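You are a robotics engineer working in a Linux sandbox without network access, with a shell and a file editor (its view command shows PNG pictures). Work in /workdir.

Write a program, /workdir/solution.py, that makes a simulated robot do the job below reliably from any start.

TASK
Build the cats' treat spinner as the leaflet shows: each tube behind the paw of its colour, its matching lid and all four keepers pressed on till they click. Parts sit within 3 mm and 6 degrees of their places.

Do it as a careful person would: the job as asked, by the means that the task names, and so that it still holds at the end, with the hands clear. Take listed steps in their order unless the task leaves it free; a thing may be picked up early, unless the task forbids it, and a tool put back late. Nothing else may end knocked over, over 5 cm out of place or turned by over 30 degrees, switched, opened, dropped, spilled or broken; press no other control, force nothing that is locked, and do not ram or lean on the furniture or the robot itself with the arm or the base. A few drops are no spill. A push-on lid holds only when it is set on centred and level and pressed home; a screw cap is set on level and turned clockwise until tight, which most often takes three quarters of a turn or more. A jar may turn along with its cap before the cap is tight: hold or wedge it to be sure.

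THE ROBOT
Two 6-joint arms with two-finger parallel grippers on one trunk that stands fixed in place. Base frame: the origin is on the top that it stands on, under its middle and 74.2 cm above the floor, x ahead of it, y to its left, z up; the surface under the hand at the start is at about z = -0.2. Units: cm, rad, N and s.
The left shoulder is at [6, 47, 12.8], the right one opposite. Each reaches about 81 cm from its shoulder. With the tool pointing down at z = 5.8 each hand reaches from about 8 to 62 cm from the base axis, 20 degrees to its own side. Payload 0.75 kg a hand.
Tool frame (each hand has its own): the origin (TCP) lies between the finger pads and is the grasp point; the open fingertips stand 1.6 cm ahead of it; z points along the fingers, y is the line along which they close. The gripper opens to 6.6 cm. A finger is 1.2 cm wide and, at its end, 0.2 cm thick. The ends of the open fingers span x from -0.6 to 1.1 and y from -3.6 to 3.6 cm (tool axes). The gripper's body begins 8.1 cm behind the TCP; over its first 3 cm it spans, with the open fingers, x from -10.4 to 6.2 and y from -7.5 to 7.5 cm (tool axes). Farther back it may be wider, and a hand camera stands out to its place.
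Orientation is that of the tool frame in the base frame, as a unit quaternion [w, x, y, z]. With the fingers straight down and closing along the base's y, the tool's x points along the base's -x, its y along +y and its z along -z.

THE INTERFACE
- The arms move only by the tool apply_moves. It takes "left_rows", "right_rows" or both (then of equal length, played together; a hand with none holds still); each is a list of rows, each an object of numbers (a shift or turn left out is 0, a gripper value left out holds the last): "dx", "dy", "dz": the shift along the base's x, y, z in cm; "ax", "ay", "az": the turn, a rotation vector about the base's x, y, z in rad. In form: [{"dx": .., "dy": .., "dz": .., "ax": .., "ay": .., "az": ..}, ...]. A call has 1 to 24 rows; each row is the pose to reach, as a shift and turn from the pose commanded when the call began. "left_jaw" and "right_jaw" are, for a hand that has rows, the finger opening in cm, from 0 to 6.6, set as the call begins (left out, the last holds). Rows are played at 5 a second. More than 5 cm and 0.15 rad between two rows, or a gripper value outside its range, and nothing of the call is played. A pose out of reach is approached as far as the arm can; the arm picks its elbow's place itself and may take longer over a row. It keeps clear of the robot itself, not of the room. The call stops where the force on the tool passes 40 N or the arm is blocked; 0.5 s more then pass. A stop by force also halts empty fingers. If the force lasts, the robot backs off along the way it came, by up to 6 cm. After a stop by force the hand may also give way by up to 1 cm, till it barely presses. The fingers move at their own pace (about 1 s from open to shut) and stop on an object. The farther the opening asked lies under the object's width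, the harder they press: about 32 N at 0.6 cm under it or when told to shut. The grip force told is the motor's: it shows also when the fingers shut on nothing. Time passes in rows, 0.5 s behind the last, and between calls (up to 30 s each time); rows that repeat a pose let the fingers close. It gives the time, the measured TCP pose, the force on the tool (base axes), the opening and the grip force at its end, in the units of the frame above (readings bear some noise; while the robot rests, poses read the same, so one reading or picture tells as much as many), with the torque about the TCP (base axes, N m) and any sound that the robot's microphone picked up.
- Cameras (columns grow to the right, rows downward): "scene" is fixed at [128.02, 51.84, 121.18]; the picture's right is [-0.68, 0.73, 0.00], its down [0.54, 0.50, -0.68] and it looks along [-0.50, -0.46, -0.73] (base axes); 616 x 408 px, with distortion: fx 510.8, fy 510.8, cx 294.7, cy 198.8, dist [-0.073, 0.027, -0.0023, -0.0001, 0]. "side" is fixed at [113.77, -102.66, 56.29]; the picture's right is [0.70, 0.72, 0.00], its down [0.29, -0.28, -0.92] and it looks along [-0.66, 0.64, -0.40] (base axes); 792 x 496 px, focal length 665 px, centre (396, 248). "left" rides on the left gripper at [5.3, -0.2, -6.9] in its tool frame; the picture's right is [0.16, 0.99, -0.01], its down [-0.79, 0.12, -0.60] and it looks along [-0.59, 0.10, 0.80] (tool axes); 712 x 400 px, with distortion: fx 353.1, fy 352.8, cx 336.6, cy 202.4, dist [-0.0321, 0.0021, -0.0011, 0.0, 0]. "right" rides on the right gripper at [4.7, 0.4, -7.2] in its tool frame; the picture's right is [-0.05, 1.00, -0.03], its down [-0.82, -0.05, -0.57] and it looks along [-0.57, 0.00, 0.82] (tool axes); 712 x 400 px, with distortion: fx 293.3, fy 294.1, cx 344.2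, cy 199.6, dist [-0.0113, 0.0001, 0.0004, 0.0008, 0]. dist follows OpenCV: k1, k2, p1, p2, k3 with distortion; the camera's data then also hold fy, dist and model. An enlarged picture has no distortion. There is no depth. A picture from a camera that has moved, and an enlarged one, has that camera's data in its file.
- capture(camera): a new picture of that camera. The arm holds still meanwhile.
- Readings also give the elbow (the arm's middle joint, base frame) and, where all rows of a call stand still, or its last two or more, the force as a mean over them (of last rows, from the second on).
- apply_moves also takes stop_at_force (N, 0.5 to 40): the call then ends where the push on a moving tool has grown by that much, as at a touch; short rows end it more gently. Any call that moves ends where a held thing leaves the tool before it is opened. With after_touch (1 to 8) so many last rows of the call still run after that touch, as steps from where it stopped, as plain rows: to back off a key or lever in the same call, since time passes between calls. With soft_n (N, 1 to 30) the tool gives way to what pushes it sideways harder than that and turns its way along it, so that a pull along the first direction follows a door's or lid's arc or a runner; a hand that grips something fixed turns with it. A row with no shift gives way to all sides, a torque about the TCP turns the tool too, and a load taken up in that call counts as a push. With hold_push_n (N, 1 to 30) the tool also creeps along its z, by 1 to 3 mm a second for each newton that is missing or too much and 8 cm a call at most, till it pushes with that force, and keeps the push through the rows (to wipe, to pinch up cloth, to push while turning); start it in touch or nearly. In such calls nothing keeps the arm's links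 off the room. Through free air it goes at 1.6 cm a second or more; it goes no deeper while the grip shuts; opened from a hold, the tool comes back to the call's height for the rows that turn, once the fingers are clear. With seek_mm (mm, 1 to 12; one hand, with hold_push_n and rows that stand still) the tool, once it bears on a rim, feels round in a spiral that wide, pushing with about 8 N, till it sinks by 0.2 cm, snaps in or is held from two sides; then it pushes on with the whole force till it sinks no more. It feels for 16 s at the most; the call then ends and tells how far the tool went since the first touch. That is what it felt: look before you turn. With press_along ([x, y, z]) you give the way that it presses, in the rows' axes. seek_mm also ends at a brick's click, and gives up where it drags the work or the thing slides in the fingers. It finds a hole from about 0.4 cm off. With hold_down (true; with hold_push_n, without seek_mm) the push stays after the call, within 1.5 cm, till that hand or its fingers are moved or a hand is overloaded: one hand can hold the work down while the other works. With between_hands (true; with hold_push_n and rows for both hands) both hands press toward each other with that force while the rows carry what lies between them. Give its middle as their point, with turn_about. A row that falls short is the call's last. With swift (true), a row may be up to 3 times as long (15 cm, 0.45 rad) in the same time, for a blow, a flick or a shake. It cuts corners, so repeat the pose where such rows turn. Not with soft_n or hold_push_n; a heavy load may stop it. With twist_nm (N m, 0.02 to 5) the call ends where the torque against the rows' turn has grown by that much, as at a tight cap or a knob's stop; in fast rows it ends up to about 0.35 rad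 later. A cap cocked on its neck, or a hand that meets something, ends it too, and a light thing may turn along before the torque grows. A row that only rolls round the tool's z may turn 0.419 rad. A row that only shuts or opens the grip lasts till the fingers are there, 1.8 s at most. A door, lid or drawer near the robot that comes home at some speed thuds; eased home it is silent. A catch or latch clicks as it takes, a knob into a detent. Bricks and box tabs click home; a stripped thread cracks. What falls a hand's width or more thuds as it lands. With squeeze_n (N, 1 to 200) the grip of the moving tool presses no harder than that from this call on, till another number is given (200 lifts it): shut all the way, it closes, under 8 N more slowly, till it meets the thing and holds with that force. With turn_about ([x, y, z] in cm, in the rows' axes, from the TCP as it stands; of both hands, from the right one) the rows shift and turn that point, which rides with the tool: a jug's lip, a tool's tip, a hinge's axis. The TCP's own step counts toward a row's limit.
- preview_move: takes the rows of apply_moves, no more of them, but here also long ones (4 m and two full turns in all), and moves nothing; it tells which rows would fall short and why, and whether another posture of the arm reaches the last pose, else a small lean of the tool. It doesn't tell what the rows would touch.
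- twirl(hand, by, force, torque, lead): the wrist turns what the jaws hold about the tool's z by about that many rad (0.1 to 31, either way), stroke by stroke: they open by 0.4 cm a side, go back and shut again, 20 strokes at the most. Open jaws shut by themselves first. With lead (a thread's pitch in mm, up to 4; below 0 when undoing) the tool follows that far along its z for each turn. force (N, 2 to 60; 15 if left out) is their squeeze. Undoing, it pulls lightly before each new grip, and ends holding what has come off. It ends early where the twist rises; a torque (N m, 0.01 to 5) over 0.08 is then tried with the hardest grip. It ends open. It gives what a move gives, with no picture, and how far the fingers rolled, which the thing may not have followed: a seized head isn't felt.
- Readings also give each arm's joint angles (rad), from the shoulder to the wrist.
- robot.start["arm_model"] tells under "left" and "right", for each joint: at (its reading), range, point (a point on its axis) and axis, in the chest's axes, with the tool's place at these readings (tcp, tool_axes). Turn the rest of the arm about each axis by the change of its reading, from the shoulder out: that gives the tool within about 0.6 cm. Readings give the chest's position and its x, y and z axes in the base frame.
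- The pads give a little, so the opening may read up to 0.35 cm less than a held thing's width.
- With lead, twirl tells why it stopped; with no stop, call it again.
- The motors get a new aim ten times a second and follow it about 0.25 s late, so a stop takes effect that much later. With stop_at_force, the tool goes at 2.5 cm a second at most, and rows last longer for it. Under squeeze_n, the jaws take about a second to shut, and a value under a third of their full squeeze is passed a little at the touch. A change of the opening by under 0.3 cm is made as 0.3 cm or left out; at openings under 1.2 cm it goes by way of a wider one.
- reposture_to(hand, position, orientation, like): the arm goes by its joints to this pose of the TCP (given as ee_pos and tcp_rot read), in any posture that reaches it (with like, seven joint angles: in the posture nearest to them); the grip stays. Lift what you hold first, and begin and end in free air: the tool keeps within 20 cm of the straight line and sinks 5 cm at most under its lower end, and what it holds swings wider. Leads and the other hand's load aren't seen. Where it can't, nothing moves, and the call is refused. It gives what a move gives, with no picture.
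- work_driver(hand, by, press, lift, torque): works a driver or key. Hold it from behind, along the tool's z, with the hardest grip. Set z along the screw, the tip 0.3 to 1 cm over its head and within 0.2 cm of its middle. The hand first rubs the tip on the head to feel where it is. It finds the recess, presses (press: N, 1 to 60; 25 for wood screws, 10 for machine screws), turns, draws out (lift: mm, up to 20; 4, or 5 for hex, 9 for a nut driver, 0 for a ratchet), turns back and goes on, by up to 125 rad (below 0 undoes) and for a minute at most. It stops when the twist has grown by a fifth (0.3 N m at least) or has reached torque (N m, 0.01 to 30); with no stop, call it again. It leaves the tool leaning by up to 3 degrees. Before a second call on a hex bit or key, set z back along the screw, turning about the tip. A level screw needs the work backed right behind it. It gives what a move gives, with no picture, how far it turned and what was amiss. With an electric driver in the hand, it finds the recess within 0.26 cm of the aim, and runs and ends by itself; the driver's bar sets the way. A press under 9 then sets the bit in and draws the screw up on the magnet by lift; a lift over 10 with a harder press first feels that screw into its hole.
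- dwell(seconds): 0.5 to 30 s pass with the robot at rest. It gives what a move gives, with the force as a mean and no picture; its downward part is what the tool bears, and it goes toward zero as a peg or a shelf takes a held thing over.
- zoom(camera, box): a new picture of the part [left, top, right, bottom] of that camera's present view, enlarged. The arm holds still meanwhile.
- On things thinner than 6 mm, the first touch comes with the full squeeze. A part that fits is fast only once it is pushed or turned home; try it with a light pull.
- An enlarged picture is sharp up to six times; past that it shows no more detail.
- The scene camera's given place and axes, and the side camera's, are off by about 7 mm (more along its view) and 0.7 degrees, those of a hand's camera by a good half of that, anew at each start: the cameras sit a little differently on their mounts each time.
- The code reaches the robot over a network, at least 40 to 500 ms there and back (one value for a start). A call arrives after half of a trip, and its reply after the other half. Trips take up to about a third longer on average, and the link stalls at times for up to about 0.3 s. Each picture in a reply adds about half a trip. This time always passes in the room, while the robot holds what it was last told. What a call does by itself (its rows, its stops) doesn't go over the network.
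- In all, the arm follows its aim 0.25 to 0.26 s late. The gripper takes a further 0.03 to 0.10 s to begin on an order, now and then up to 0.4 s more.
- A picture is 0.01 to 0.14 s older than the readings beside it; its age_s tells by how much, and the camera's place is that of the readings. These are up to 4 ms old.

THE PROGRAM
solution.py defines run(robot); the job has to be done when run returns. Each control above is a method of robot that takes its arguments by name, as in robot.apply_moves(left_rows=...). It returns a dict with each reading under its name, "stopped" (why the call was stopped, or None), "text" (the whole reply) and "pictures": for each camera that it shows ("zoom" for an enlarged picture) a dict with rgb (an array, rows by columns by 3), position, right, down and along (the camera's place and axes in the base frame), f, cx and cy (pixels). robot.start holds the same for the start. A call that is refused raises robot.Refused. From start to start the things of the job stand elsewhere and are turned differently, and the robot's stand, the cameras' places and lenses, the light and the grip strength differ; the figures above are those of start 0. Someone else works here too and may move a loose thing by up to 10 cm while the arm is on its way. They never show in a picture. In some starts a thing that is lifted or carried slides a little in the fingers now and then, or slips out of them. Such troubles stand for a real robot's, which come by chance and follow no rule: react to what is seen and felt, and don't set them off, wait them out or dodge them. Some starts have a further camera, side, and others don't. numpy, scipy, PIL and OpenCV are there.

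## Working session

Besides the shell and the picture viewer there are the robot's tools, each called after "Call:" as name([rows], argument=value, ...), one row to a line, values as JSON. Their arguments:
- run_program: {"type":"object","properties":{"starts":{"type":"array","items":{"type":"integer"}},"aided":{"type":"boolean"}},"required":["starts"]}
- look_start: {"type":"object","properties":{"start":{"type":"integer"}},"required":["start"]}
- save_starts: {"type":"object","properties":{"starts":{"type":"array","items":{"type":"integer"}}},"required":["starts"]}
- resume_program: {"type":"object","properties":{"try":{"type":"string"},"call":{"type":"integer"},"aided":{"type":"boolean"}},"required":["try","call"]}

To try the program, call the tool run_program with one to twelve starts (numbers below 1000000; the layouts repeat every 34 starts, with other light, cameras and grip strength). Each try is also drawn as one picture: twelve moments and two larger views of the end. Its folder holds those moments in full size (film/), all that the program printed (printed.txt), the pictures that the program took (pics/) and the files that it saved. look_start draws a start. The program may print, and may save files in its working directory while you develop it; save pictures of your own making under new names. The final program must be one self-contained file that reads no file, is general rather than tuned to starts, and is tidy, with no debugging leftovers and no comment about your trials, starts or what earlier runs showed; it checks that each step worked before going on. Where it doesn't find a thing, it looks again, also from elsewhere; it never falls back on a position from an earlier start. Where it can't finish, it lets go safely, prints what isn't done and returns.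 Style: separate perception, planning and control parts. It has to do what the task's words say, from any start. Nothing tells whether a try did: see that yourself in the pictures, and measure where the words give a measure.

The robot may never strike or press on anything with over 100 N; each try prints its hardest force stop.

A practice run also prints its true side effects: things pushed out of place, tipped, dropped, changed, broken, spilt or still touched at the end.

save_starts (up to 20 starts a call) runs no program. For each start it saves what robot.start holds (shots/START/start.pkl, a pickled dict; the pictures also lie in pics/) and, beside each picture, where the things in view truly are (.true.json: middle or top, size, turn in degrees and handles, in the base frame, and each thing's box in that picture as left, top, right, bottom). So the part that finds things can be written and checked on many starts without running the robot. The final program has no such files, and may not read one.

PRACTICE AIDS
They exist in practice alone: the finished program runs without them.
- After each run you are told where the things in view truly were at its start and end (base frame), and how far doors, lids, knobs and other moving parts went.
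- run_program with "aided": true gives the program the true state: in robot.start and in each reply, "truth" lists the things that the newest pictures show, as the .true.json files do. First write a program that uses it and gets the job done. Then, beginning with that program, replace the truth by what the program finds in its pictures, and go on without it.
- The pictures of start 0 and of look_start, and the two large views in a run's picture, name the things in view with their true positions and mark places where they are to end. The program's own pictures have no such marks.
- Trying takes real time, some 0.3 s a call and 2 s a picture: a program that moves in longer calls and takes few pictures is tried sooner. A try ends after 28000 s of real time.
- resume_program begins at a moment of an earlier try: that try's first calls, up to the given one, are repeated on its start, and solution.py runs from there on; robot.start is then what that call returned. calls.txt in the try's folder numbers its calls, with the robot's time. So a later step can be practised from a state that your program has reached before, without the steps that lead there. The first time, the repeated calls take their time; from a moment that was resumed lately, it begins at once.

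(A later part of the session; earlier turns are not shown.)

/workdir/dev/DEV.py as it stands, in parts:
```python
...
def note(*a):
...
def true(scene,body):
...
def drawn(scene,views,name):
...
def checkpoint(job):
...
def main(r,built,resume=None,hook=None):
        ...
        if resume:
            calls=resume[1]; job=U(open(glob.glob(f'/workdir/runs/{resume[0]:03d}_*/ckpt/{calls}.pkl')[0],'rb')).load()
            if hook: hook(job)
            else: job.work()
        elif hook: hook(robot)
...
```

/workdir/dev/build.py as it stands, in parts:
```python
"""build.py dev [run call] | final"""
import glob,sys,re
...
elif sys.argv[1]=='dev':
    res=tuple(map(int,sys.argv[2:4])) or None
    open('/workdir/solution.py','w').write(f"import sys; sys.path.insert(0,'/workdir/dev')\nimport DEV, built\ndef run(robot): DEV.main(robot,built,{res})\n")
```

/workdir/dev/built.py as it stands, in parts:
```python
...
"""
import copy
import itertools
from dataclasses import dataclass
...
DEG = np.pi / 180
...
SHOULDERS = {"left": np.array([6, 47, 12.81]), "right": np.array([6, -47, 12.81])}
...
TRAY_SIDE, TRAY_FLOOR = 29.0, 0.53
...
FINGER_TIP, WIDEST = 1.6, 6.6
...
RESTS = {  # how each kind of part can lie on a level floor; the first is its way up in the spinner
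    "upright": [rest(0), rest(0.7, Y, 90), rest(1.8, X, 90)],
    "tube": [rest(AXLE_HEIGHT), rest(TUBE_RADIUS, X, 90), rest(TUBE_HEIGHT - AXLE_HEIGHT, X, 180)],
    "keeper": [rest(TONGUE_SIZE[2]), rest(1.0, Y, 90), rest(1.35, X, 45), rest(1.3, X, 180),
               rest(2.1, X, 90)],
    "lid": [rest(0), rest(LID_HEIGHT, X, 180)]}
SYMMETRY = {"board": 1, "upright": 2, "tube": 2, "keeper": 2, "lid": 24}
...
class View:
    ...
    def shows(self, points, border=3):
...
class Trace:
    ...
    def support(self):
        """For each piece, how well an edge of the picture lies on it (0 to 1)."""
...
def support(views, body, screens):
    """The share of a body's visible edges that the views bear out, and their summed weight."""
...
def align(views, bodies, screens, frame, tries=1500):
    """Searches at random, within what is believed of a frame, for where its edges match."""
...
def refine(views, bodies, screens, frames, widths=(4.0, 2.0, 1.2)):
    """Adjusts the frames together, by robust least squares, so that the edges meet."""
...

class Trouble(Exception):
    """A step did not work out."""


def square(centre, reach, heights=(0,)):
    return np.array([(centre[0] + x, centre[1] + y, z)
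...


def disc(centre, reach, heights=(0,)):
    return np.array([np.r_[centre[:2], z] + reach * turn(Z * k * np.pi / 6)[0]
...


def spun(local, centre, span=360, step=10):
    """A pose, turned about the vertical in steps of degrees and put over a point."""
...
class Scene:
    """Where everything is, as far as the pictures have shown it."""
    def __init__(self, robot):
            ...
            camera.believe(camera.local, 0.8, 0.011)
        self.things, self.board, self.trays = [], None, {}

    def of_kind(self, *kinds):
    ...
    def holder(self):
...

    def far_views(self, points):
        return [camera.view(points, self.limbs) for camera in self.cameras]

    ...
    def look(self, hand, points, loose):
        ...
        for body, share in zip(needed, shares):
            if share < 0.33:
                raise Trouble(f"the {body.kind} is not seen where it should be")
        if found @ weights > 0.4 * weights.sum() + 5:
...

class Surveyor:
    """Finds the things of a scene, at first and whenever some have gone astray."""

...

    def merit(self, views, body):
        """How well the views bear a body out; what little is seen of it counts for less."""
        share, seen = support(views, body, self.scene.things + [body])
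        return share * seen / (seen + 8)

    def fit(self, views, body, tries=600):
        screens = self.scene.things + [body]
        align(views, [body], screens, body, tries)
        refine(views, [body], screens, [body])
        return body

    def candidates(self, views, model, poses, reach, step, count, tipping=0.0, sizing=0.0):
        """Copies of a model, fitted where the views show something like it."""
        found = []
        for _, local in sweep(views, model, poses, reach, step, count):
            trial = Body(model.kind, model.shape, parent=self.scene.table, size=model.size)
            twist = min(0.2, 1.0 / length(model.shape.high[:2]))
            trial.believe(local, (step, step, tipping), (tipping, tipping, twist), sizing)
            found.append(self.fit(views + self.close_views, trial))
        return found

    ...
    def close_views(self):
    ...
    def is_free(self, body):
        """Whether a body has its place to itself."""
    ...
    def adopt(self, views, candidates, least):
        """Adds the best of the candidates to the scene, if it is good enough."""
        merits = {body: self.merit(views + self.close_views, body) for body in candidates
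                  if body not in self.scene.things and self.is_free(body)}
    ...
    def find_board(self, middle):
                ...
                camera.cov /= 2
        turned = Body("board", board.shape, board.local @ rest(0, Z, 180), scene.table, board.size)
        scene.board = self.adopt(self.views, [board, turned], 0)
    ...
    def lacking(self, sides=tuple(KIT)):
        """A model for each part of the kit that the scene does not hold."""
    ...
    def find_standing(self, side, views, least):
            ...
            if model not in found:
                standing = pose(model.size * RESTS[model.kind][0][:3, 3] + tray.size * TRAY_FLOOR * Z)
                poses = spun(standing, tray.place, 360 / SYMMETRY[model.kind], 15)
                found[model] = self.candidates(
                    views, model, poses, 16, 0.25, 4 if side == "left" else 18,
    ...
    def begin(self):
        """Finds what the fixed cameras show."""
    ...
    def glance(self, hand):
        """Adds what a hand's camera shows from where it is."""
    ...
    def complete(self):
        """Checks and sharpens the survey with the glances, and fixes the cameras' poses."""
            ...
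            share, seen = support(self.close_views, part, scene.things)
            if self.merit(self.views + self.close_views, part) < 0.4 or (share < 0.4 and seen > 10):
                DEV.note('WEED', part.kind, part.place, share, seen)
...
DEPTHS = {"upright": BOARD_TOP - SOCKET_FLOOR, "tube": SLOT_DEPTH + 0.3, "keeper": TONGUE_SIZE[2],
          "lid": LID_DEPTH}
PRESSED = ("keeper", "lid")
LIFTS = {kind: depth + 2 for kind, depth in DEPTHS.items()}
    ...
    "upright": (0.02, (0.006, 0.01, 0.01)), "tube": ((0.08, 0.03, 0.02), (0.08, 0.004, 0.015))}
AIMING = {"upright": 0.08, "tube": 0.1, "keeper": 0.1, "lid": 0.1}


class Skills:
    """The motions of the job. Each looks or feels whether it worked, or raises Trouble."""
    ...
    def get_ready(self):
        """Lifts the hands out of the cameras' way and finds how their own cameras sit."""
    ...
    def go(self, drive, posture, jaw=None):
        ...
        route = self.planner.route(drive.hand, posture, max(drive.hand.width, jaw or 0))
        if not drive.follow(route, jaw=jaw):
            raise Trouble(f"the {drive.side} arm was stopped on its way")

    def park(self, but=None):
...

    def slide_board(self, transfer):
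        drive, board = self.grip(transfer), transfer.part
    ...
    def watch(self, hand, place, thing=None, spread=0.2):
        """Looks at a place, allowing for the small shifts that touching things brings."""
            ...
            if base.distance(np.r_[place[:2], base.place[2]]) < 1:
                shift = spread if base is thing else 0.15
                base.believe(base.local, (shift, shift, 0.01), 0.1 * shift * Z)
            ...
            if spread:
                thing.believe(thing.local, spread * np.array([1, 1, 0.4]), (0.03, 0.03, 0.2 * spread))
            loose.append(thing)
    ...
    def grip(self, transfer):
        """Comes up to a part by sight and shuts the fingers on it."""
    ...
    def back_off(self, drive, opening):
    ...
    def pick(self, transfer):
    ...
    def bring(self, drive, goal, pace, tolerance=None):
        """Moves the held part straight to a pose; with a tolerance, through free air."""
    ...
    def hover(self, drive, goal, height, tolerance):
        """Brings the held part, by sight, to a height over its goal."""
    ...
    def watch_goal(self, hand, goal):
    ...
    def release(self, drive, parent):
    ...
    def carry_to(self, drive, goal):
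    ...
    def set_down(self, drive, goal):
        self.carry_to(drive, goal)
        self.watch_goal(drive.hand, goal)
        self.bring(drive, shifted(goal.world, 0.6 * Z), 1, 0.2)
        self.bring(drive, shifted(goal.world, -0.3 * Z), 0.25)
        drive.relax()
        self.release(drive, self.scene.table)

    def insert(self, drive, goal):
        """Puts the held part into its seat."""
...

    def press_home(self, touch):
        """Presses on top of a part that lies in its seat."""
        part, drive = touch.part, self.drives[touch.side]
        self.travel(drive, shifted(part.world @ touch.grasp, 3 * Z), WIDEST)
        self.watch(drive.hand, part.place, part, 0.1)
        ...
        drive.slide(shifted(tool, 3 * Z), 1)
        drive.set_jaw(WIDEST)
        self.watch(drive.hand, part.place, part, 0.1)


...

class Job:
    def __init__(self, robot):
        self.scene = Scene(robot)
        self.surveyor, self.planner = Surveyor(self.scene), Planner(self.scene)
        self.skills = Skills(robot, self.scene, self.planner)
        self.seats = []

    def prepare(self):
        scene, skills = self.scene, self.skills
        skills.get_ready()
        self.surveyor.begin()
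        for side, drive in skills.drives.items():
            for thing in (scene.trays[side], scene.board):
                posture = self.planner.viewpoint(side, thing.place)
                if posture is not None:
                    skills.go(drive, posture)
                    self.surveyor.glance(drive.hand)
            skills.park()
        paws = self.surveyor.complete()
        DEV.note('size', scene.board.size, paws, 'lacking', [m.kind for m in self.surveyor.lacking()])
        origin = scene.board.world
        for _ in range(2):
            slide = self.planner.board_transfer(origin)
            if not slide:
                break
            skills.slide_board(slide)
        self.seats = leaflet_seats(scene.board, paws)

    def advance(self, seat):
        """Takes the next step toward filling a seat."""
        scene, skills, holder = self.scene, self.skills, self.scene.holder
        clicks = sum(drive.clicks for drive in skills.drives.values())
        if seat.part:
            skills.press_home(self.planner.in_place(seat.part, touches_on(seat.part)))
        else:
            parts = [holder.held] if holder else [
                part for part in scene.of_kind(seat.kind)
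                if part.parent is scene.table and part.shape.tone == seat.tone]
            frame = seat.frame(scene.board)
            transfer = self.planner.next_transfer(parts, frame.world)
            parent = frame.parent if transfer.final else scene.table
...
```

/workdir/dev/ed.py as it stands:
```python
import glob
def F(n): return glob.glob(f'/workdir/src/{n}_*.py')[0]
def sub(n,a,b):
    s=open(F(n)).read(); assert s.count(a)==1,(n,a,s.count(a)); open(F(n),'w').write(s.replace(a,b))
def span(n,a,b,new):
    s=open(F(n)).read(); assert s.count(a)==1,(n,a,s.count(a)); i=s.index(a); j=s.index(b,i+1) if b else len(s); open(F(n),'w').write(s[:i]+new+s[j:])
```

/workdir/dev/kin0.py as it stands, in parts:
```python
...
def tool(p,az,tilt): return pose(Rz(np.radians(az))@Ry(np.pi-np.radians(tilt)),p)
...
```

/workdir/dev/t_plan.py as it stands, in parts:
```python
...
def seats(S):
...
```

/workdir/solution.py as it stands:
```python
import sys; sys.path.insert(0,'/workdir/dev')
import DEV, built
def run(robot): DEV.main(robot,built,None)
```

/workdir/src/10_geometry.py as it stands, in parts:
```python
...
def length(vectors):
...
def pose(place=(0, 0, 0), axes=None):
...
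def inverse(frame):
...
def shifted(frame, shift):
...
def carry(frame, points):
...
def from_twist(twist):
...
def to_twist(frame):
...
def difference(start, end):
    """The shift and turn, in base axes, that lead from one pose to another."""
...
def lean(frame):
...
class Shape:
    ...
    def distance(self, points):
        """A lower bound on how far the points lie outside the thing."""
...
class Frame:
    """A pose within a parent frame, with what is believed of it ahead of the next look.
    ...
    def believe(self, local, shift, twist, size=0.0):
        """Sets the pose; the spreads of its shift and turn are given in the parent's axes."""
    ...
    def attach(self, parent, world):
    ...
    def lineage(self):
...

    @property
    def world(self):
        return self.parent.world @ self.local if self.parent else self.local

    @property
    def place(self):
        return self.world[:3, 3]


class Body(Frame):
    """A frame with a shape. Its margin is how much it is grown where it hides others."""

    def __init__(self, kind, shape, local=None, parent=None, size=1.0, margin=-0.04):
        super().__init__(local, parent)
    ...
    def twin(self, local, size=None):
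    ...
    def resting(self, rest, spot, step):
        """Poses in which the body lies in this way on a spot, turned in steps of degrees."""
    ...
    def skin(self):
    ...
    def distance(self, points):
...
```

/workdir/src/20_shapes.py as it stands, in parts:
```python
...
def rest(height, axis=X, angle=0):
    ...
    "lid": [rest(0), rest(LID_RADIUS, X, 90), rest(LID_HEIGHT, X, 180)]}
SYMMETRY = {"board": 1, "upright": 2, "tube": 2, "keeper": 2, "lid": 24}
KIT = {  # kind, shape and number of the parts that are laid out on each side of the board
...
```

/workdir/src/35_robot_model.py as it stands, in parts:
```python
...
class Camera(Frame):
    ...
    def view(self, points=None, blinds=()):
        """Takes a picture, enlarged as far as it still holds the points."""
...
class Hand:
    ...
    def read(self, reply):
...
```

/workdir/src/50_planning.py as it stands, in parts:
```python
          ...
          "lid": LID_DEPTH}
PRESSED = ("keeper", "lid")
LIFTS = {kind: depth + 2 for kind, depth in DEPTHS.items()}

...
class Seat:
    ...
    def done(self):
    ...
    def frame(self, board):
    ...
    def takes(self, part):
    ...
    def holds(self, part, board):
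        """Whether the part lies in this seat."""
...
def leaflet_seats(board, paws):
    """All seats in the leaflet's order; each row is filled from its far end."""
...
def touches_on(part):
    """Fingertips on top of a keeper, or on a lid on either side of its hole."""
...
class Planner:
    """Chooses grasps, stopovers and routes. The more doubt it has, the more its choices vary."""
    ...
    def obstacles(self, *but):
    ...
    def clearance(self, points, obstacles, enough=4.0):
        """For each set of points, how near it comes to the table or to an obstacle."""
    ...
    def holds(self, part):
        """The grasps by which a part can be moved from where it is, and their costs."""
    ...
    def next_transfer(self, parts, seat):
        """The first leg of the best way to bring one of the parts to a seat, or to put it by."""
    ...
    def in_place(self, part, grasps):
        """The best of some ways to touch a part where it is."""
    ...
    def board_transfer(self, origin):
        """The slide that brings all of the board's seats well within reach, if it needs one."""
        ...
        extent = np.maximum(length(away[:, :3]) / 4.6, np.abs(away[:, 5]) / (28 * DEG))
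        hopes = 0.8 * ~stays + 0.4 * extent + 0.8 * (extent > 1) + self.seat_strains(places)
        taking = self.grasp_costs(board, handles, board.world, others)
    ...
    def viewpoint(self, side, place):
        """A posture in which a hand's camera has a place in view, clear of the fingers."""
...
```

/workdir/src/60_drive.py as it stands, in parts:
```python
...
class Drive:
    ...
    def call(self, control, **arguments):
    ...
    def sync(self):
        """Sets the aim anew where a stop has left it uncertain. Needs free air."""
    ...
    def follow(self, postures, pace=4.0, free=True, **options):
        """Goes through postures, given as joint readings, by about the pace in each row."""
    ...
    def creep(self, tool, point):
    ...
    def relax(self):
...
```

```bash
cd /workdir/dev; python3 - <<'E'
from ed import *
sub('00','import copy\n','import contextlib\nimport copy\n')
# ---- scene
span(40,'def square(','def disc(','')
sub(40,'self.things, self.board, self.trays = [], None, {}','self.things, self.lost, self.board, self.trays = [], [], None, {}')
sub(40,'''    def far_views(self, points):''','''    @property
    def loose_parts(self):
        return [part for part in self.of_kind(*RESTS) if part.parent is self.table]

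    def lose(self, part):
        """Takes a part off the list, and keeps in mind where it was last."""
        if self.holder and self.holder.held is part:
            self.holder.held = None
        part.attach(self.table, part.world)
        self.things.remove(part)
        self.lost.append(part)

    def far_views(self, points):''')
sub(40,'''            if share < 0.33:
''','''            if share < 0.33 and self.board not in body.lineage()[1:]:
''')
sub(40,'''            trial = Body(model.kind, model.shape, parent=self.scene.table, size=model.size)
            twist = min(0.2, 1.0 / length(model.shape.high[:2]))
            trial.believe(local, (step, step, tipping), (tipping, tipping, twist), sizing)
            found.append(self.fit(views + self.close_views, trial))
''','''            twist = min(0.2, 1.0 / length(model.shape.high[:2]))
            found.append(self.fit(views, model.twin(local), (step, step, tipping),
                                  (tipping, tipping, twist), sizing))
''')
span(40,'    def merit(self','    def candidates','''    def merit(self, views, body):
        """How well the views and glances bear a body out; what is little seen counts for less."""
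        share, seen = support(self.with_glances(views), body, self.scene.things + [body])
        return share * seen / (seen + 8)

    def fit(self, views, body, *spreads):
        views, screens = self.with_glances(views), self.scene.things + [body]
        body.believe(body.local, *spreads)
        align(views, [body], screens, body, 600)
        refine(views, [body], screens, [body])
        return body

    def with_glances(self, views):
        return views + [view for view in self.close_views if view not in views]

''')
sub(40,'merits = {body: self.merit(views + self.close_views, body) for','merits = {body: self.merit(views, body) for')
sub(40,'if self.merit(self.views + self.close_views, part) < 0.4','if self.merit(self.views, part) < 0.4')
sub(40,'''turned = Body("board", board.shape, board.local @ rest(0, Z, 180), scene.table, board.size)''','''turned = board.twin(board.local @ rest(0, Z, 180))''')
sub(40,'''                standing = pose(model.size * RESTS[model.kind][0][:3, 3] + tray.size * TRAY_FLOOR * Z)
                poses = spun(standing, tray.place, 360 / SYMMETRY[model.kind], 15)
''','''                poses = model.resting(RESTS[model.kind][0], (*tray.place[:2], tray.size * TRAY_FLOOR), 15)
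''')
open(F(40),'a').write('''

class Searcher(Surveyor):
    """Finds things again that have been moved, dropped or shifted in the fingers."""

    def views_of(self, thing):
        """Pictures that show the thing: earlier ones if there are, else new ones."""
        scene = self.scene
        views = {view.frame: view for view in self.views if view.shows(thing.skin()).mean() > 0.9}
        if len(views) == len(scene.cameras):
            return list(views.values())
        self.views += scene.far_views(np.r_[disc(thing.place, 19), disc(thing.place, 12, (16,))])
        return self.views[-len(scene.cameras):]

    def follow_base(self, base):
        """Brings the board or a tray up to date, however far it has been pushed."""
        scene, views = self.scene, self.views_of(base)
        if self.merit(views, self.fit(views, base, (0.3, 0.3, 0), 0.03 * Z)) > PLAIN[base.kind]:
            return
        views, k = scene.far_views(disc(base.place, 30)), scene.things.index(base)
        scene.things.remove(base)
        poses = spun(rest(base.local[2, 3]), base.place, step=4)
        found = self.candidates(views, base.twin(base.local), poses, 14, 0.6, 6)
        best = max([base, *found], key=lambda body: self.merit(views, body) + 0.04 * (body is base))
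        DEV.note('follow', base.kind, difference(base.local, best.local), self.merit(views, best))
        base.local = best.local
        scene.things.insert(k, base)

    def check(self):
        """Looks at everything again, and gives up the parts that are no longer where they were."""
        scene, self.views, self.glances = self.scene, [], []
        for base in scene.of_kind("board", "tray"):
            self.follow_base(base)
        for part in [thing for thing in scene.landmarks if thing.kind in RESTS]:
            views = self.views_of(part)
            if part.parent is scene.table:
                trial = self.fit(views, part, (0.3, 0.3, 0.05), (0.03, 0.03, 0.1))
                gone = self.merit(views, trial) < 0.45
            else:
                shares, seen = np.transpose([support([view], part, scene.things) for view in views])
                gone = shares.max() < 0.25 and seen.sum() > 30
            if gone:
                DEV.note('GONE', part.kind, part.place, self.merit(views, part))
                scene.lose(part)

    def find_held(self, hand):
        """Seeks the pose of a part that has slid or swung between the fingers."""
        scene, part, start, found = self.scene, hand.held, hand.grip.local, []
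        views = [*scene.far_views(disc(part.centre, 9, part.centre[2] + np.array([-8, 8]))),
                 hand.camera.view(blinds=scene.limbs)]
        down = -hand.tool.world[2, :3]
        for angle, sag in itertools.product(range(-80, 81, 16), (0, 1.5)):
            hand.grip.believe(shifted(start, sag * down) @ rest(0, Y, angle), (0.6, 0.1, 0.6), 0.12)
            align(views, [part], scene.things, hand.grip, 600)
            refine(views, [part], scene.things, [hand.grip])
            found.append((self.merit(views, part) - abs(angle) / 1000, hand.grip.local))
        merit, best = max(found, key=lambda entry: entry[0])
        hand.grip.local = best if merit > 0.4 else start
        DEV.note('held', merit, to_twist(inverse(start) @ best))

    def polish(self, views, body):
        """Fits copies from scattered starts, since the body may lean on something."""
        random, top = np.random.default_rng(0), self.merit(views, body)
        for _ in range(16):
            centre = pose(body.size * (body.shape.low + body.shape.high) / 2)
            step = from_twist(random.normal(0, np.repeat((0.4, 0.2), 3)))
            trial = self.fit(views, body.twin(body.local @ centre @ step @ inverse(centre)), 0.5, 0.15)
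            if self.merit(views, trial) > top and self.is_free(trial):
                body, top = trial, self.merit(views, trial)
        return body

    def find_astray(self, model, middle, guesses):
        """Seeks a part round a place, however it lies, and in some likely poses."""
        scene = self.scene
        views = scene.far_views(disc(middle, 17, (0, 14)))
        found = [self.fit(views, model.twin(inverse(scene.table.world) @ guess), 0.2, 0.05)
                 for guess in guesses]
        floors = {scene.floor(spot) for reach in (0, 7, 14) for spot in disc(middle, reach)}
        for floor, way in itertools.product(floors, RESTS[model.kind]):
            poses = model.resting(way, (*middle[:2], floor), 20 if model.kind in PRESSED else 10)
            for group in filter(None, (views, self.close_views[-1:])):
                found += self.candidates(group, model, poses, 15, 0.35, 3, tipping=0.1)
        found = sorted(filter(self.is_free, found), key=lambda body: -self.merit(views, body))
        found = [self.polish(views, body) for body in found[:3]]
        best = max(found, key=lambda body: self.merit(views, body), default=None)
        DEV.note('astray', [round(self.merit(views, body), 2) for body in found])
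        if best is None or self.merit(views, best) < 0.35:
            return None
        centre = pose(best.size * (best.shape.low + best.shape.high) / 2)
        around = best.centre + 2.5 * (best.skin() - best.centre)
        views = scene.far_views(around) + [hand.camera.view(around, hand.fingers) for hand, _ in self.glances[-1:]]
        found = [self.fit(views, best.twin(best.local @ centre @ rest(0, X, angle) @ inverse(centre)), 0.15, 0.06)
                 for angle in (0, 180)]
        part = self.adopt(views, found, 0.45)
        DEV.note('FOUND', part and (part.place, lean(part.world) / DEG, DEV.true(scene, part)), [self.merit(views, b) for b in found]); DEV.drawn(scene, views, 'astray')
        return part
''')
sub(40,'''    """Finds the things of a scene, at first and whenever some have gone astray."""''','''    """Finds the things of a scene as they are laid out."""''')
sub(40,'''class Trouble(Exception):''','''PLAIN = {"board": 0.6, "tray": 0.4}  # the merit of a thing that is plainly seen


class Trouble(Exception):''')
sub(50,'PRESSED = ("keeper", "lid")\n','')
sub(20,'SYMMETRY = {','PRESSED = ("keeper", "lid")\nSYMMETRY = {')
sub(50,'hopes = 0.8 * ~stays + 0.4 * extent + 0.8 * (extent > 1)','hopes = 1.3 * ~stays + 0.4 * extent + 1.0 * (extent > 1)')
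# ---- skills
sub(70,'''        if not drive.follow(route, jaw=jaw):
            raise Trouble(f"the {drive.side} arm was stopped on its way")
''','''        drive.follow(route, jaw=jaw)
''')
sub(70,'''    def slide_board(self''','''    def retreat(self):
        """After trouble: lifts a held part clear, and takes the empty hands away."""
        for drive in self.drives.values():
            hand = drive.hand
            drive.call("dwell", seconds=1)
            if hand.held and hand.width < 0.8:
                self.scene.lose(hand.held)
            drive.sync()
            if hand.held:
                if self.planner.clearance(hand.held.skin()[None], self.planner.obstacles()) < 0.4:
                    drive.slide(shifted(hand.tool.world, LIFTS[hand.held.kind] * Z), 0.6)
            elif drive.reply[f"{drive.side}_grasp_force"] > 5 and hand.width > 0.8:
                self.back_off(drive, hand.width + 1)
        self.park(but=self.scene.holder and self.drives[self.scene.holder.side])

    def glance_at(self, side, place, surveyor):
        """Shows a place to the surveyor through a hand's camera, if the hand is free for it."""
        drive, posture = self.drives[side], self.planner.viewpoint(side, place)
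        if posture is not None and not self.scene.holder:
            self.park(but=drive)
            self.go(drive, posture, WIDEST)
            surveyor.glance(drive.hand)

    def slide_board(self''')
sub(70,'''                shift = spread if base is thing else 0.15''','''                shift = spread if base is thing else 0.15''')
sub(70,'''                thing.believe(thing.local, spread * np.array([1, 1, 0.4]), (0.03, 0.03, 0.2 * spread))''','''                tipping = 0.03 if lean(thing.world) < 5 * DEG else 0.1
                thing.believe(thing.local, spread * np.array([1, 1, 0.6]), (tipping, tipping, 0.2 * spread))''')
sub(70,'''        self.watch_goal(drive.hand, goal)
        self.bring(drive, shifted(goal.world, 0.6 * Z), 1, 0.2)
        self.bring(drive, shifted(goal.world, -0.3 * Z), 0.25)
''','''        for height in (1.5, 0.5):
            with contextlib.suppress(Trouble):
                self.watch_goal(drive.hand, goal)
            self.bring(drive, shifted(goal.world, height * Z), 1, 0.15)
        self.bring(drive, shifted(goal.world, -0.3 * Z), 0.25)
''')
span(70,'    def insert(self','    def press_home','''    def enter(self, drive, goal, aside):
        """One try at sinking the held part into its seat; tells whether it is all the way in."""
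        hand, part = drive.hand, drive.hand.held
        depth = part.size * DEPTHS[part.kind]
        self.hover(drive, goal, depth + 0.4, AIMING[part.kind])
        hold = inverse(hand.tool.world) @ part.world
        drive.creep(goal.world @ pose((*aside, depth - 0.8)) @ inverse(hold), hold[:3, 3])
        if carry(inverse(goal.world), part.place)[2] < depth - 0.3:
            for beyond in (0.2, 0.5):
                self.bring(drive, goal.world @ pose(-beyond * Z), 0.3)
                self.watch_goal(hand, goal)
                if carry(inverse(goal.world), part.place)[2] < 0.33:
                    return True
        DEV.note('  BLOCKED', carry(inverse(goal.world), part.place))
        self.bring(drive, goal.world @ pose((depth + 0.6) * Z), 0.5)
        return False

    def insert(self, drive, goal):
        """Puts the held part into its seat and, if it is made to click, presses it."""
        part = drive.hand.held
        self.carry_to(drive, goal)
        if not any(self.enter(drive, goal, aside) for aside in FEELING):
            raise Trouble(f"the {part.kind} does not go into its seat")
        if part.kind in PRESSED:
            drive.press(part.place, -goal.world[:3, 2])
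        drive.relax()

''')
sub(70,'''"keeper": 0.1, "lid": 0.1}
''','''"keeper": 0.1, "lid": 0.1}
FEELING = 0.06 * np.array([(0, 0), (0, 0), (0, 1), (0, -1), (1, 0), (-1, 0)])
''')
span(80,'class Job:',None,'''class Job:
    STEPS, PRESSES = 20, 3  # the most that are spent on one seat

    def __init__(self, robot):
        self.robot, self.scene = robot, Scene(robot)
        self.searcher, self.planner = Searcher(self.scene), Planner(self.scene)
        self.skills = Skills(robot, self.scene, self.planner)
        self.seats, self.board_origin, self.slides_left, self.fumbles = [], None, 3, 0

    def survey(self):
        scene, skills, surveyor = self.scene, self.skills, Surveyor(self.scene)
        skills.get_ready()
        surveyor.begin()
        for side, thing in itertools.product(SHOULDERS, (None, scene.board)):
            skills.glance_at(side, (thing or scene.trays[side]).place, surveyor)
        skills.park()
        self.seats = leaflet_seats(scene.board, surveyor.complete())
        self.board_origin = scene.board.world
        DEV.note('size', scene.board.size, [s.tone for s in self.seats[4:7]], 'lacking', [m.kind for m in surveyor.lacking()])

    def take_stock(self):
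        """Brings the seats into line with where the parts were last seen."""
        scene = self.scene
        for seat in self.seats:
            if seat.base and not seat.base.part or seat.part not in scene.things:
                seat.part, seat.clicked = None, False
            elif not seat.clicked and not seat.holds(seat.part, scene.board):
                DEV.note('UNSEATED', seat.kind, seat.part.local[:3, 3], lean(seat.part.local))
                seat.part.attach(scene.table, seat.part.world)
                seat.part = None
            if not seat.part and (not seat.base or seat.base.part):
                for part in scene.loose_parts:
                    if seat.holds(part, scene.board):
                        seat.part = part
                        part.attach(seat.frame(scene.board).parent, part.world)

    def next_seat(self):
        """The first seat that needs work, unless a step of the leaflet before it has failed."""
        self.take_stock()
        for _, row in itertools.groupby(self.seats, lambda seat: seat.kind):
            row = list(row)
            for seat in row:
                if not seat.done and seat.steps < self.STEPS and seat.presses < self.PRESSES:
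                    return seat
            if not all(seat.part for seat in row):
                break
        return None

    def search(self, seat):
        """Looks for each missing part where it was last, then all over the table."""
        scene, searcher = self.scene, self.searcher
        for model in searcher.lacking():
            guesses = [part.world for part in scene.lost[::-1] if part.shape is model.shape]
            last = guesses[0][:3, 3] * (1, 1, 0) if guesses else scene.board.place
            if seat.takes(model) and not seat.part:
                guesses.append(seat.frame(scene.board).world)
            for middle in [last, *sorted(SEARCH_GRID, key=lambda spot: length(spot - last))]:
                searcher.glances = []
                for side in sorted(SHOULDERS, key=lambda side: -length(SHOULDERS[side] - middle)):
                    self.skills.glance_at(side, middle, searcher)
                if searcher.find_astray(model, middle, guesses):
                    break
            else:
                seat.steps += self.STEPS // 2
        self.skills.park()

    def recover(self):
        self.skills.retreat()
        self.searcher.check()
        if self.scene.holder:
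            self.searcher.find_held(self.scene.holder)

    def choose(self, seat):
        """The next transfer: toward the seat, or out of its way."""
        scene, place = self.scene, seat.frame(self.scene.board).world
        if scene.holder:
            parts = [scene.holder.held]
        else:
            strays = [part for part in scene.loose_parts if scene.board.distance(part.centre * (1, 1, 0)) < 0.5]
            parts = strays[:1] or list(filter(seat.takes, scene.loose_parts))
        direct = seat.takes(parts[0]) and (self.fumbles < 2 or not scene.holder)
        return self.planner.next_transfer(parts, place if direct else None)

    def fill(self, seat):
        """Picks a part for the seat, or brings the one in hand a stage further."""
        scene, skills, transfer = self.scene, self.skills, self.choose(seat)
        drive = skills.drives[transfer.side]
        parent = seat.frame(scene.board).parent if transfer.final else scene.table
        goal = Frame(inverse(parent.world) @ transfer.goal, parent)
        if not scene.holder:
            self.fumbles = 0
            skills.pick(transfer)
        elif transfer.final:
            clicks = drive.clicks
            skills.insert(drive, goal)
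            seat.part, seat.clicked = transfer.part, drive.clicks > clicks
            skills.release(drive, parent)
        else:
            skills.set_down(drive, goal)

    def advance(self, seat):
        """Takes the next step toward finishing a seat."""
        if self.searcher.lacking() and not self.scene.holder:
            self.search(seat)
        elif self.slides_left:
            slide = self.planner.board_transfer(self.board_origin)
            self.slides_left = self.slides_left - 1 if slide else 0
            if slide:
                self.skills.slide_board(slide)
        elif seat.part:
            seat.presses += 1
            seat.clicked = self.skills.press_home(self.planner.in_place(seat.part, touches_on(seat.part)))
        else:
            self.fill(seat)

    def work(self):
        shaken = False
        while seat := self.next_seat():
            DEV.checkpoint(self)
            try:
                if shaken:
                    self.recover()
                else:
                    seat.steps += 1
                    self.advance(seat)
                shaken = False
                self.planner.doubt *= not seat.done
            except (Trouble, self.robot.Refused) as trouble:
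                print(f"Trouble: {trouble}.")
                shaken = not shaken
                self.fumbles += 1
                self.planner.doubt += 1

    def finish(self):
        """Puts down what is still held, takes the hands away and tells what is not done."""
        scene, skills = self.scene, self.skills
        with contextlib.suppress(Trouble, self.robot.Refused):
            if scene.holder:
                transfer = self.planner.next_transfer([scene.holder.held], None)
                skills.set_down(skills.drives[transfer.side], Frame(transfer.goal))
        with contextlib.suppress(Trouble, self.robot.Refused):
            if scene.holder:
                skills.release(skills.drives[scene.holder.side], scene.table)
        with contextlib.suppress(Trouble, self.robot.Refused):
            skills.park()
        for seat in self.seats:
            if not seat.done:
                state = "has not clicked" if seat.part else "is not in its place"
                print(f"Not done: a {seat.tone} {seat.kind} {state}.")


def run(robot):
    job = Job(robot)
    job.survey()
    job.work()
    job.finish()
''')
sub(80,'class Job:','''SEARCH_GRID = [np.array([x, y, 0.0]) for x in (34, 59) for y in (-55, -28, -1, 26)]


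class Job:''')
sub(70,'''        """Presses on top of a part that lies in its seat."""
        part, drive = touch.part, self.drives[touch.side]
''','''        """Presses on top of a part that lies in its seat; tells whether it clicked."""
        part, drive = touch.part, self.drives[touch.side]
        clicks = drive.clicks
''')
sub(70,'''        drive.set_jaw(WIDEST)
        self.watch(drive.hand, part.place, part, 0.1)
''','''        return drive.clicks > clicks
''')
import re
s=open('DEV.py').read()
s=s.replace("else: job.work()","else: job.work(); job.finish()").replace("glob.glob(f'/workdir/runs/{resume[0]:03d}_*/ckpt/{calls}.pkl')[0]","sorted(glob.glob(f'/workdir/runs/*{resume[0]}*/ckpt/{calls}.pkl'))[-1]")
open('DEV.py','w').write(s)
s=open('build.py').read()
s=s.replace("res=tuple(map(int,sys.argv[2:4])) or None","res=(sys.argv[2],int(sys.argv[3])) if sys.argv[3:] else None")
open('build.py','w').write(s)
E
cat > sum <<'E'
#!/usr/bin/env python3
"""sum RUN : one short account for each start of a run"""
import sys,glob,re
run=sys.argv[1] if sys.argv[1:] else sorted(glob.glob('/workdir/runs/*'))[-1].split('/')[-1][:3]
for d in sorted(glob.glob(f'/workdir/runs/{run}*')):
    out=[]; look=ck=0
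    for l in open(d+'/log.txt'):
        l=re.sub(r'(?<![0-9])0\.','.',re.sub(r' +',' ',l.strip())).replace('[ ','[').replace(' ]',']'); w=l.split()
        if not w: continue
        if w[0] in('look','drawn'): look=w[1]
        elif w[0]=='==': ck=w[2]
        elif w[0]=='GRIP': out.append(f"{w[1][0]}{w[3][0].upper()}{float(w[5]):.0f}"+('' if w[-1]=='True' else '>'))
        elif w[0]=='press': out[-1]+=f"p{w[1]}"+('' if w[2]=='True' else 'NO')
        elif w[0]=='BLOCKED': out[-1]+=f'!B{look}'
        elif w[0]=='WIDE': out[-1]+=f'!W{int(look)+1}'
        elif w[0]=='size': out.append(f's={w[1]}'+l.split('lacking')[1].replace(' []',''))
        elif w[0] in('Trouble:','Not','WEED','GONE','FOUND','UNSEATED','held','follow','END','refused','LEAN','SWUNG') or 'Error' in w[0] or 'built.' in w[0]: out.append(f'\n   [c{ck} l{look}] {l[:150]}\n  ' if w[0]!='END' else l)
        elif w[0]=='>' and 'snap' not in l and int(w[1])>3: out.append(f"<{w[1]}:{l.split(' w ')[1][:70]}>")
    print(d.split('/')[-1],re.sub(r'\n +\n','\n',' '.join(out)))
E
chmod +x sum; ./sum 021; python3 build.py dev; python3 -c "import off"
```

```text
021_start1001 
   [c0 l0] WEED tube [46. 14.24 7.27] .25 127.71
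   s=1.1 bR24 uR33 uR33 uR12 uR12 tL0> tR33 tL0> tR33 tL42 kR33p14 kR33p14 kR24 
   [c507 l78] built.Trouble: the keeper is not seen where it should be
   END calls 512 real 673 cpu 98
021_start1002 
   [c0 l0] WEED tube [43.73 11.3 7.04] .36 147.07
   s=1.07 bR12 uR33 uR24!B16!B17!B18!B19 uR24 uR12 tL0> tR24 
   [c314 l43] built.Trouble: there is no free way for the arm
   END calls 314 real 411 cpu 57
021_start1003 s=.99 bR12 uR12 uR0 uR0 uR0!B30!B31!B32!B33 tL12> tR12!W43 tR33 tL12> tR12 kR24p14 kR12p18 kR0p14 kR0p4NOp14 lL33> lR12p9 lL0> lR12p9 lL50 
   [c803 l126] built.Trouble: the tube is not seen where it should be
   END calls 819 real 1175 cpu 160
021_start2022 
   [c0 l0] WEED tube [43.46 11.31 7.] .36 135.07
   s=1.08 bR12 uR33!B9 uR24 uR24 uR12 tL12> tR24 
   [c292 l41] built.Trouble: there is no free way for the arm
   END calls 292 real 439 cpu 55
```

Call:
run_program(starts=[1001,1002], aided=true)

```text
start 1001: the program ran to its end; ended at 1578 s after 1287 calls; force stops 4, the hardest at 60 N; side effects: none; picture: runs/022_start1001/film.png
truly, at the start (base frame, cm): spinner board middle [49.1, -12.6, 1.4], turned 0.0 degrees; slotted upright middle [38.8, -52.7, 7.5], turned -106.0 degrees; slotted upright middle [40.7, -46.1, 7.5], turned -106.0 degrees; slotted upright middle [42.5, -39.5, 7.5], turned -106.0 degrees; slotted upright middle [43.9, -30.2, 7.5], turned -95.0 degrees; treat tube middle [46.1, 13.2, 5.8], turned -8.0 degrees; treat tube middle [50.2, 21.8, 5.8], turned -36.0 degrees; treat tube middle [52.1, 29.7, 5.8], turned -37.0 degrees; black keeper middle [50.7, -56.1, 2.2], turned 74.0 degrees; black keeper middle [52.5, -47.4, 2.1], turned -107.0 degrees; black keeper middle [55.6, -41.0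, 2.1], turned -119.0 degrees; black keeper middle [56.3, -36.2, 2.2], turned 74.0 degrees; tube lid middle [56.7, 14.0, 1.2], turned 146.0 degrees; tube lid middle [60.5, 19.3, 1.2], turned -144.0 degrees; tube lid middle [62.7, 30.4, 1.2], turned 175.0 degrees; treat spinner leaflet middle [22.1, -16.2, 12.2], turned 87.0 degrees
truly, at the end (base frame, cm): spinner board middle [58.4, -20.0, 1.4], turned 42.0 degrees; slotted upright middle [50.0, -27.6, 7.8], turned -138.0 degrees; slotted upright middle [55.6, -22.5, 7.8], turned 42.0 degrees; slotted upright middle [61.2, -17.5, 7.8], turned 42.0 degrees; slotted upright middle [66.7, -12.4, 7.8], turned 42.0 degrees; treat tube middle [52.8, -25.1, 10.5], turned 43.0 degrees; treat tube middle [58.4, -20.0, 10.5], turned -138.0 degrees; treat tube middle [64.0, -15.0, 10.5], turned -138.0 degrees; black keeper middle [66.7, -12.4, 14.6], turned 42.0 degrees; black keeper middle [50.0, -27.6, 14.6], turned -138.0 degrees; black keeper middle [61.2, -17.5, 14.6], turned -137.0 degrees; black keeper middle [55.6, -22.5, 14.6], turned 42.0 degrees; tube lid middle [25.2, 5.3, 0.7], turned 178.0 degrees; tube lid middle [58.4, -20.0, 15.5], turned -60.0 degrees; tube lid middle [64.0, -15.0, 15.5], turned -68.0 degrees; green shorts middle [22.0, -72.9, 3.5], its own corners (two of the hem, then the upper outer ends) [[17.5, -77.2, 0.5], [28.6, -76.6, 0.5], [30.0, -79.1, 2.9], [16.7, -81.4, 0.8]], the middle of its top edge [30.4, -74.8, 4.8], 19% lying open

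start 1002: the program ran to its end; ended at 1175 s after 1110 calls; force stops 0; side effects: none; picture: runs/022_start1002/film.png
truly, at the start (base frame, cm): spinner board middle [50.3, -11.2, 1.3], turned 157.0 degrees; slotted upright middle [42.8, -51.2, 7.3], turned -95.0 degrees; slotted upright middle [43.4, -44.4, 7.3], turned 86.0 degrees; slotted upright middle [44.1, -37.6, 7.3], turned -95.0 degrees; slotted upright middle [44.7, -30.9, 7.3], turned -95.0 degrees; treat tube middle [44.1, 11.3, 5.7], turned 144.0 degrees; treat tube middle [46.4, 28.3, 5.7], turned 112.0 degrees; treat tube middle [47.8, 19.5, 5.7], turned 162.0 degrees; black keeper middle [55.0, -52.3, 2.1], turned 85.0 degrees; black keeper middle [55.6, -45.5, 2.1], turned 85.0 degrees; black keeper middle [56.2, -38.8, 2.1], turned 85.0 degrees; black keeper middle [55.3, -34.0, 2.0], turned -103.0 degrees; tube lid middle [58.6, 23.6, 1.1], turned -105.0 degrees; tube lid middle [59.3, 14.0, 1.1], turned -81.0 degrees; tube lid middle [58.2, 30.6, 1.1], turned 122.0 degrees; treat spinner leaflet middle [22.3, 1.0, 12.5], turned 93.0 degrees
truly, at the end (base frame, cm): spinner board middle [50.3, -11.2, 1.3], turned 157.0 degrees; slotted upright middle [53.6, -12.7, 7.7], turned 157.0 degrees; slotted upright middle [40.0, -6.8, 7.7], turned -23.0 degrees; slotted upright middle [60.4, -15.6, 7.7], turned -23.0 degrees; slotted upright middle [46.8, -9.7, 7.7], turned 157.0 degrees; treat tube middle [57.0, -14.1, 10.3], turned 157.0 degrees; treat tube middle [50.2, -11.2, 10.3], turned -23.0 degrees; treat tube middle [43.3, -8.2, 10.3], turned 157.0 degrees; black keeper middle [53.6, -12.7, 14.4], turned 156.0 degrees; black keeper middle [39.9, -6.7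, 14.4], turned 157.0 degrees; black keeper middle [46.8, -9.7, 14.4], turned 157.0 degrees; black keeper middle [60.4, -15.6, 14.4], turned -23.0 degrees; tube lid middle [58.6, 23.5, 1.1], turned -104.0 degrees; tube lid middle [59.4, 13.9, 1.1], turned -80.0 degrees; tube lid middle [43.4, -8.2, 15.3], turned 20.0 degrees; green shorts middle [26.4, -70.6, 3.5], its own corners (two of the hem, then the upper outer ends) [[22.3, -75.4, 0.4], [33.4, -73.6, 0.5], [35.0, -76.0, 2.9], [22.0, -79.6, 0.7]], the middle of its top edge [34.9, -71.7, 4.9], 19% lying open
```

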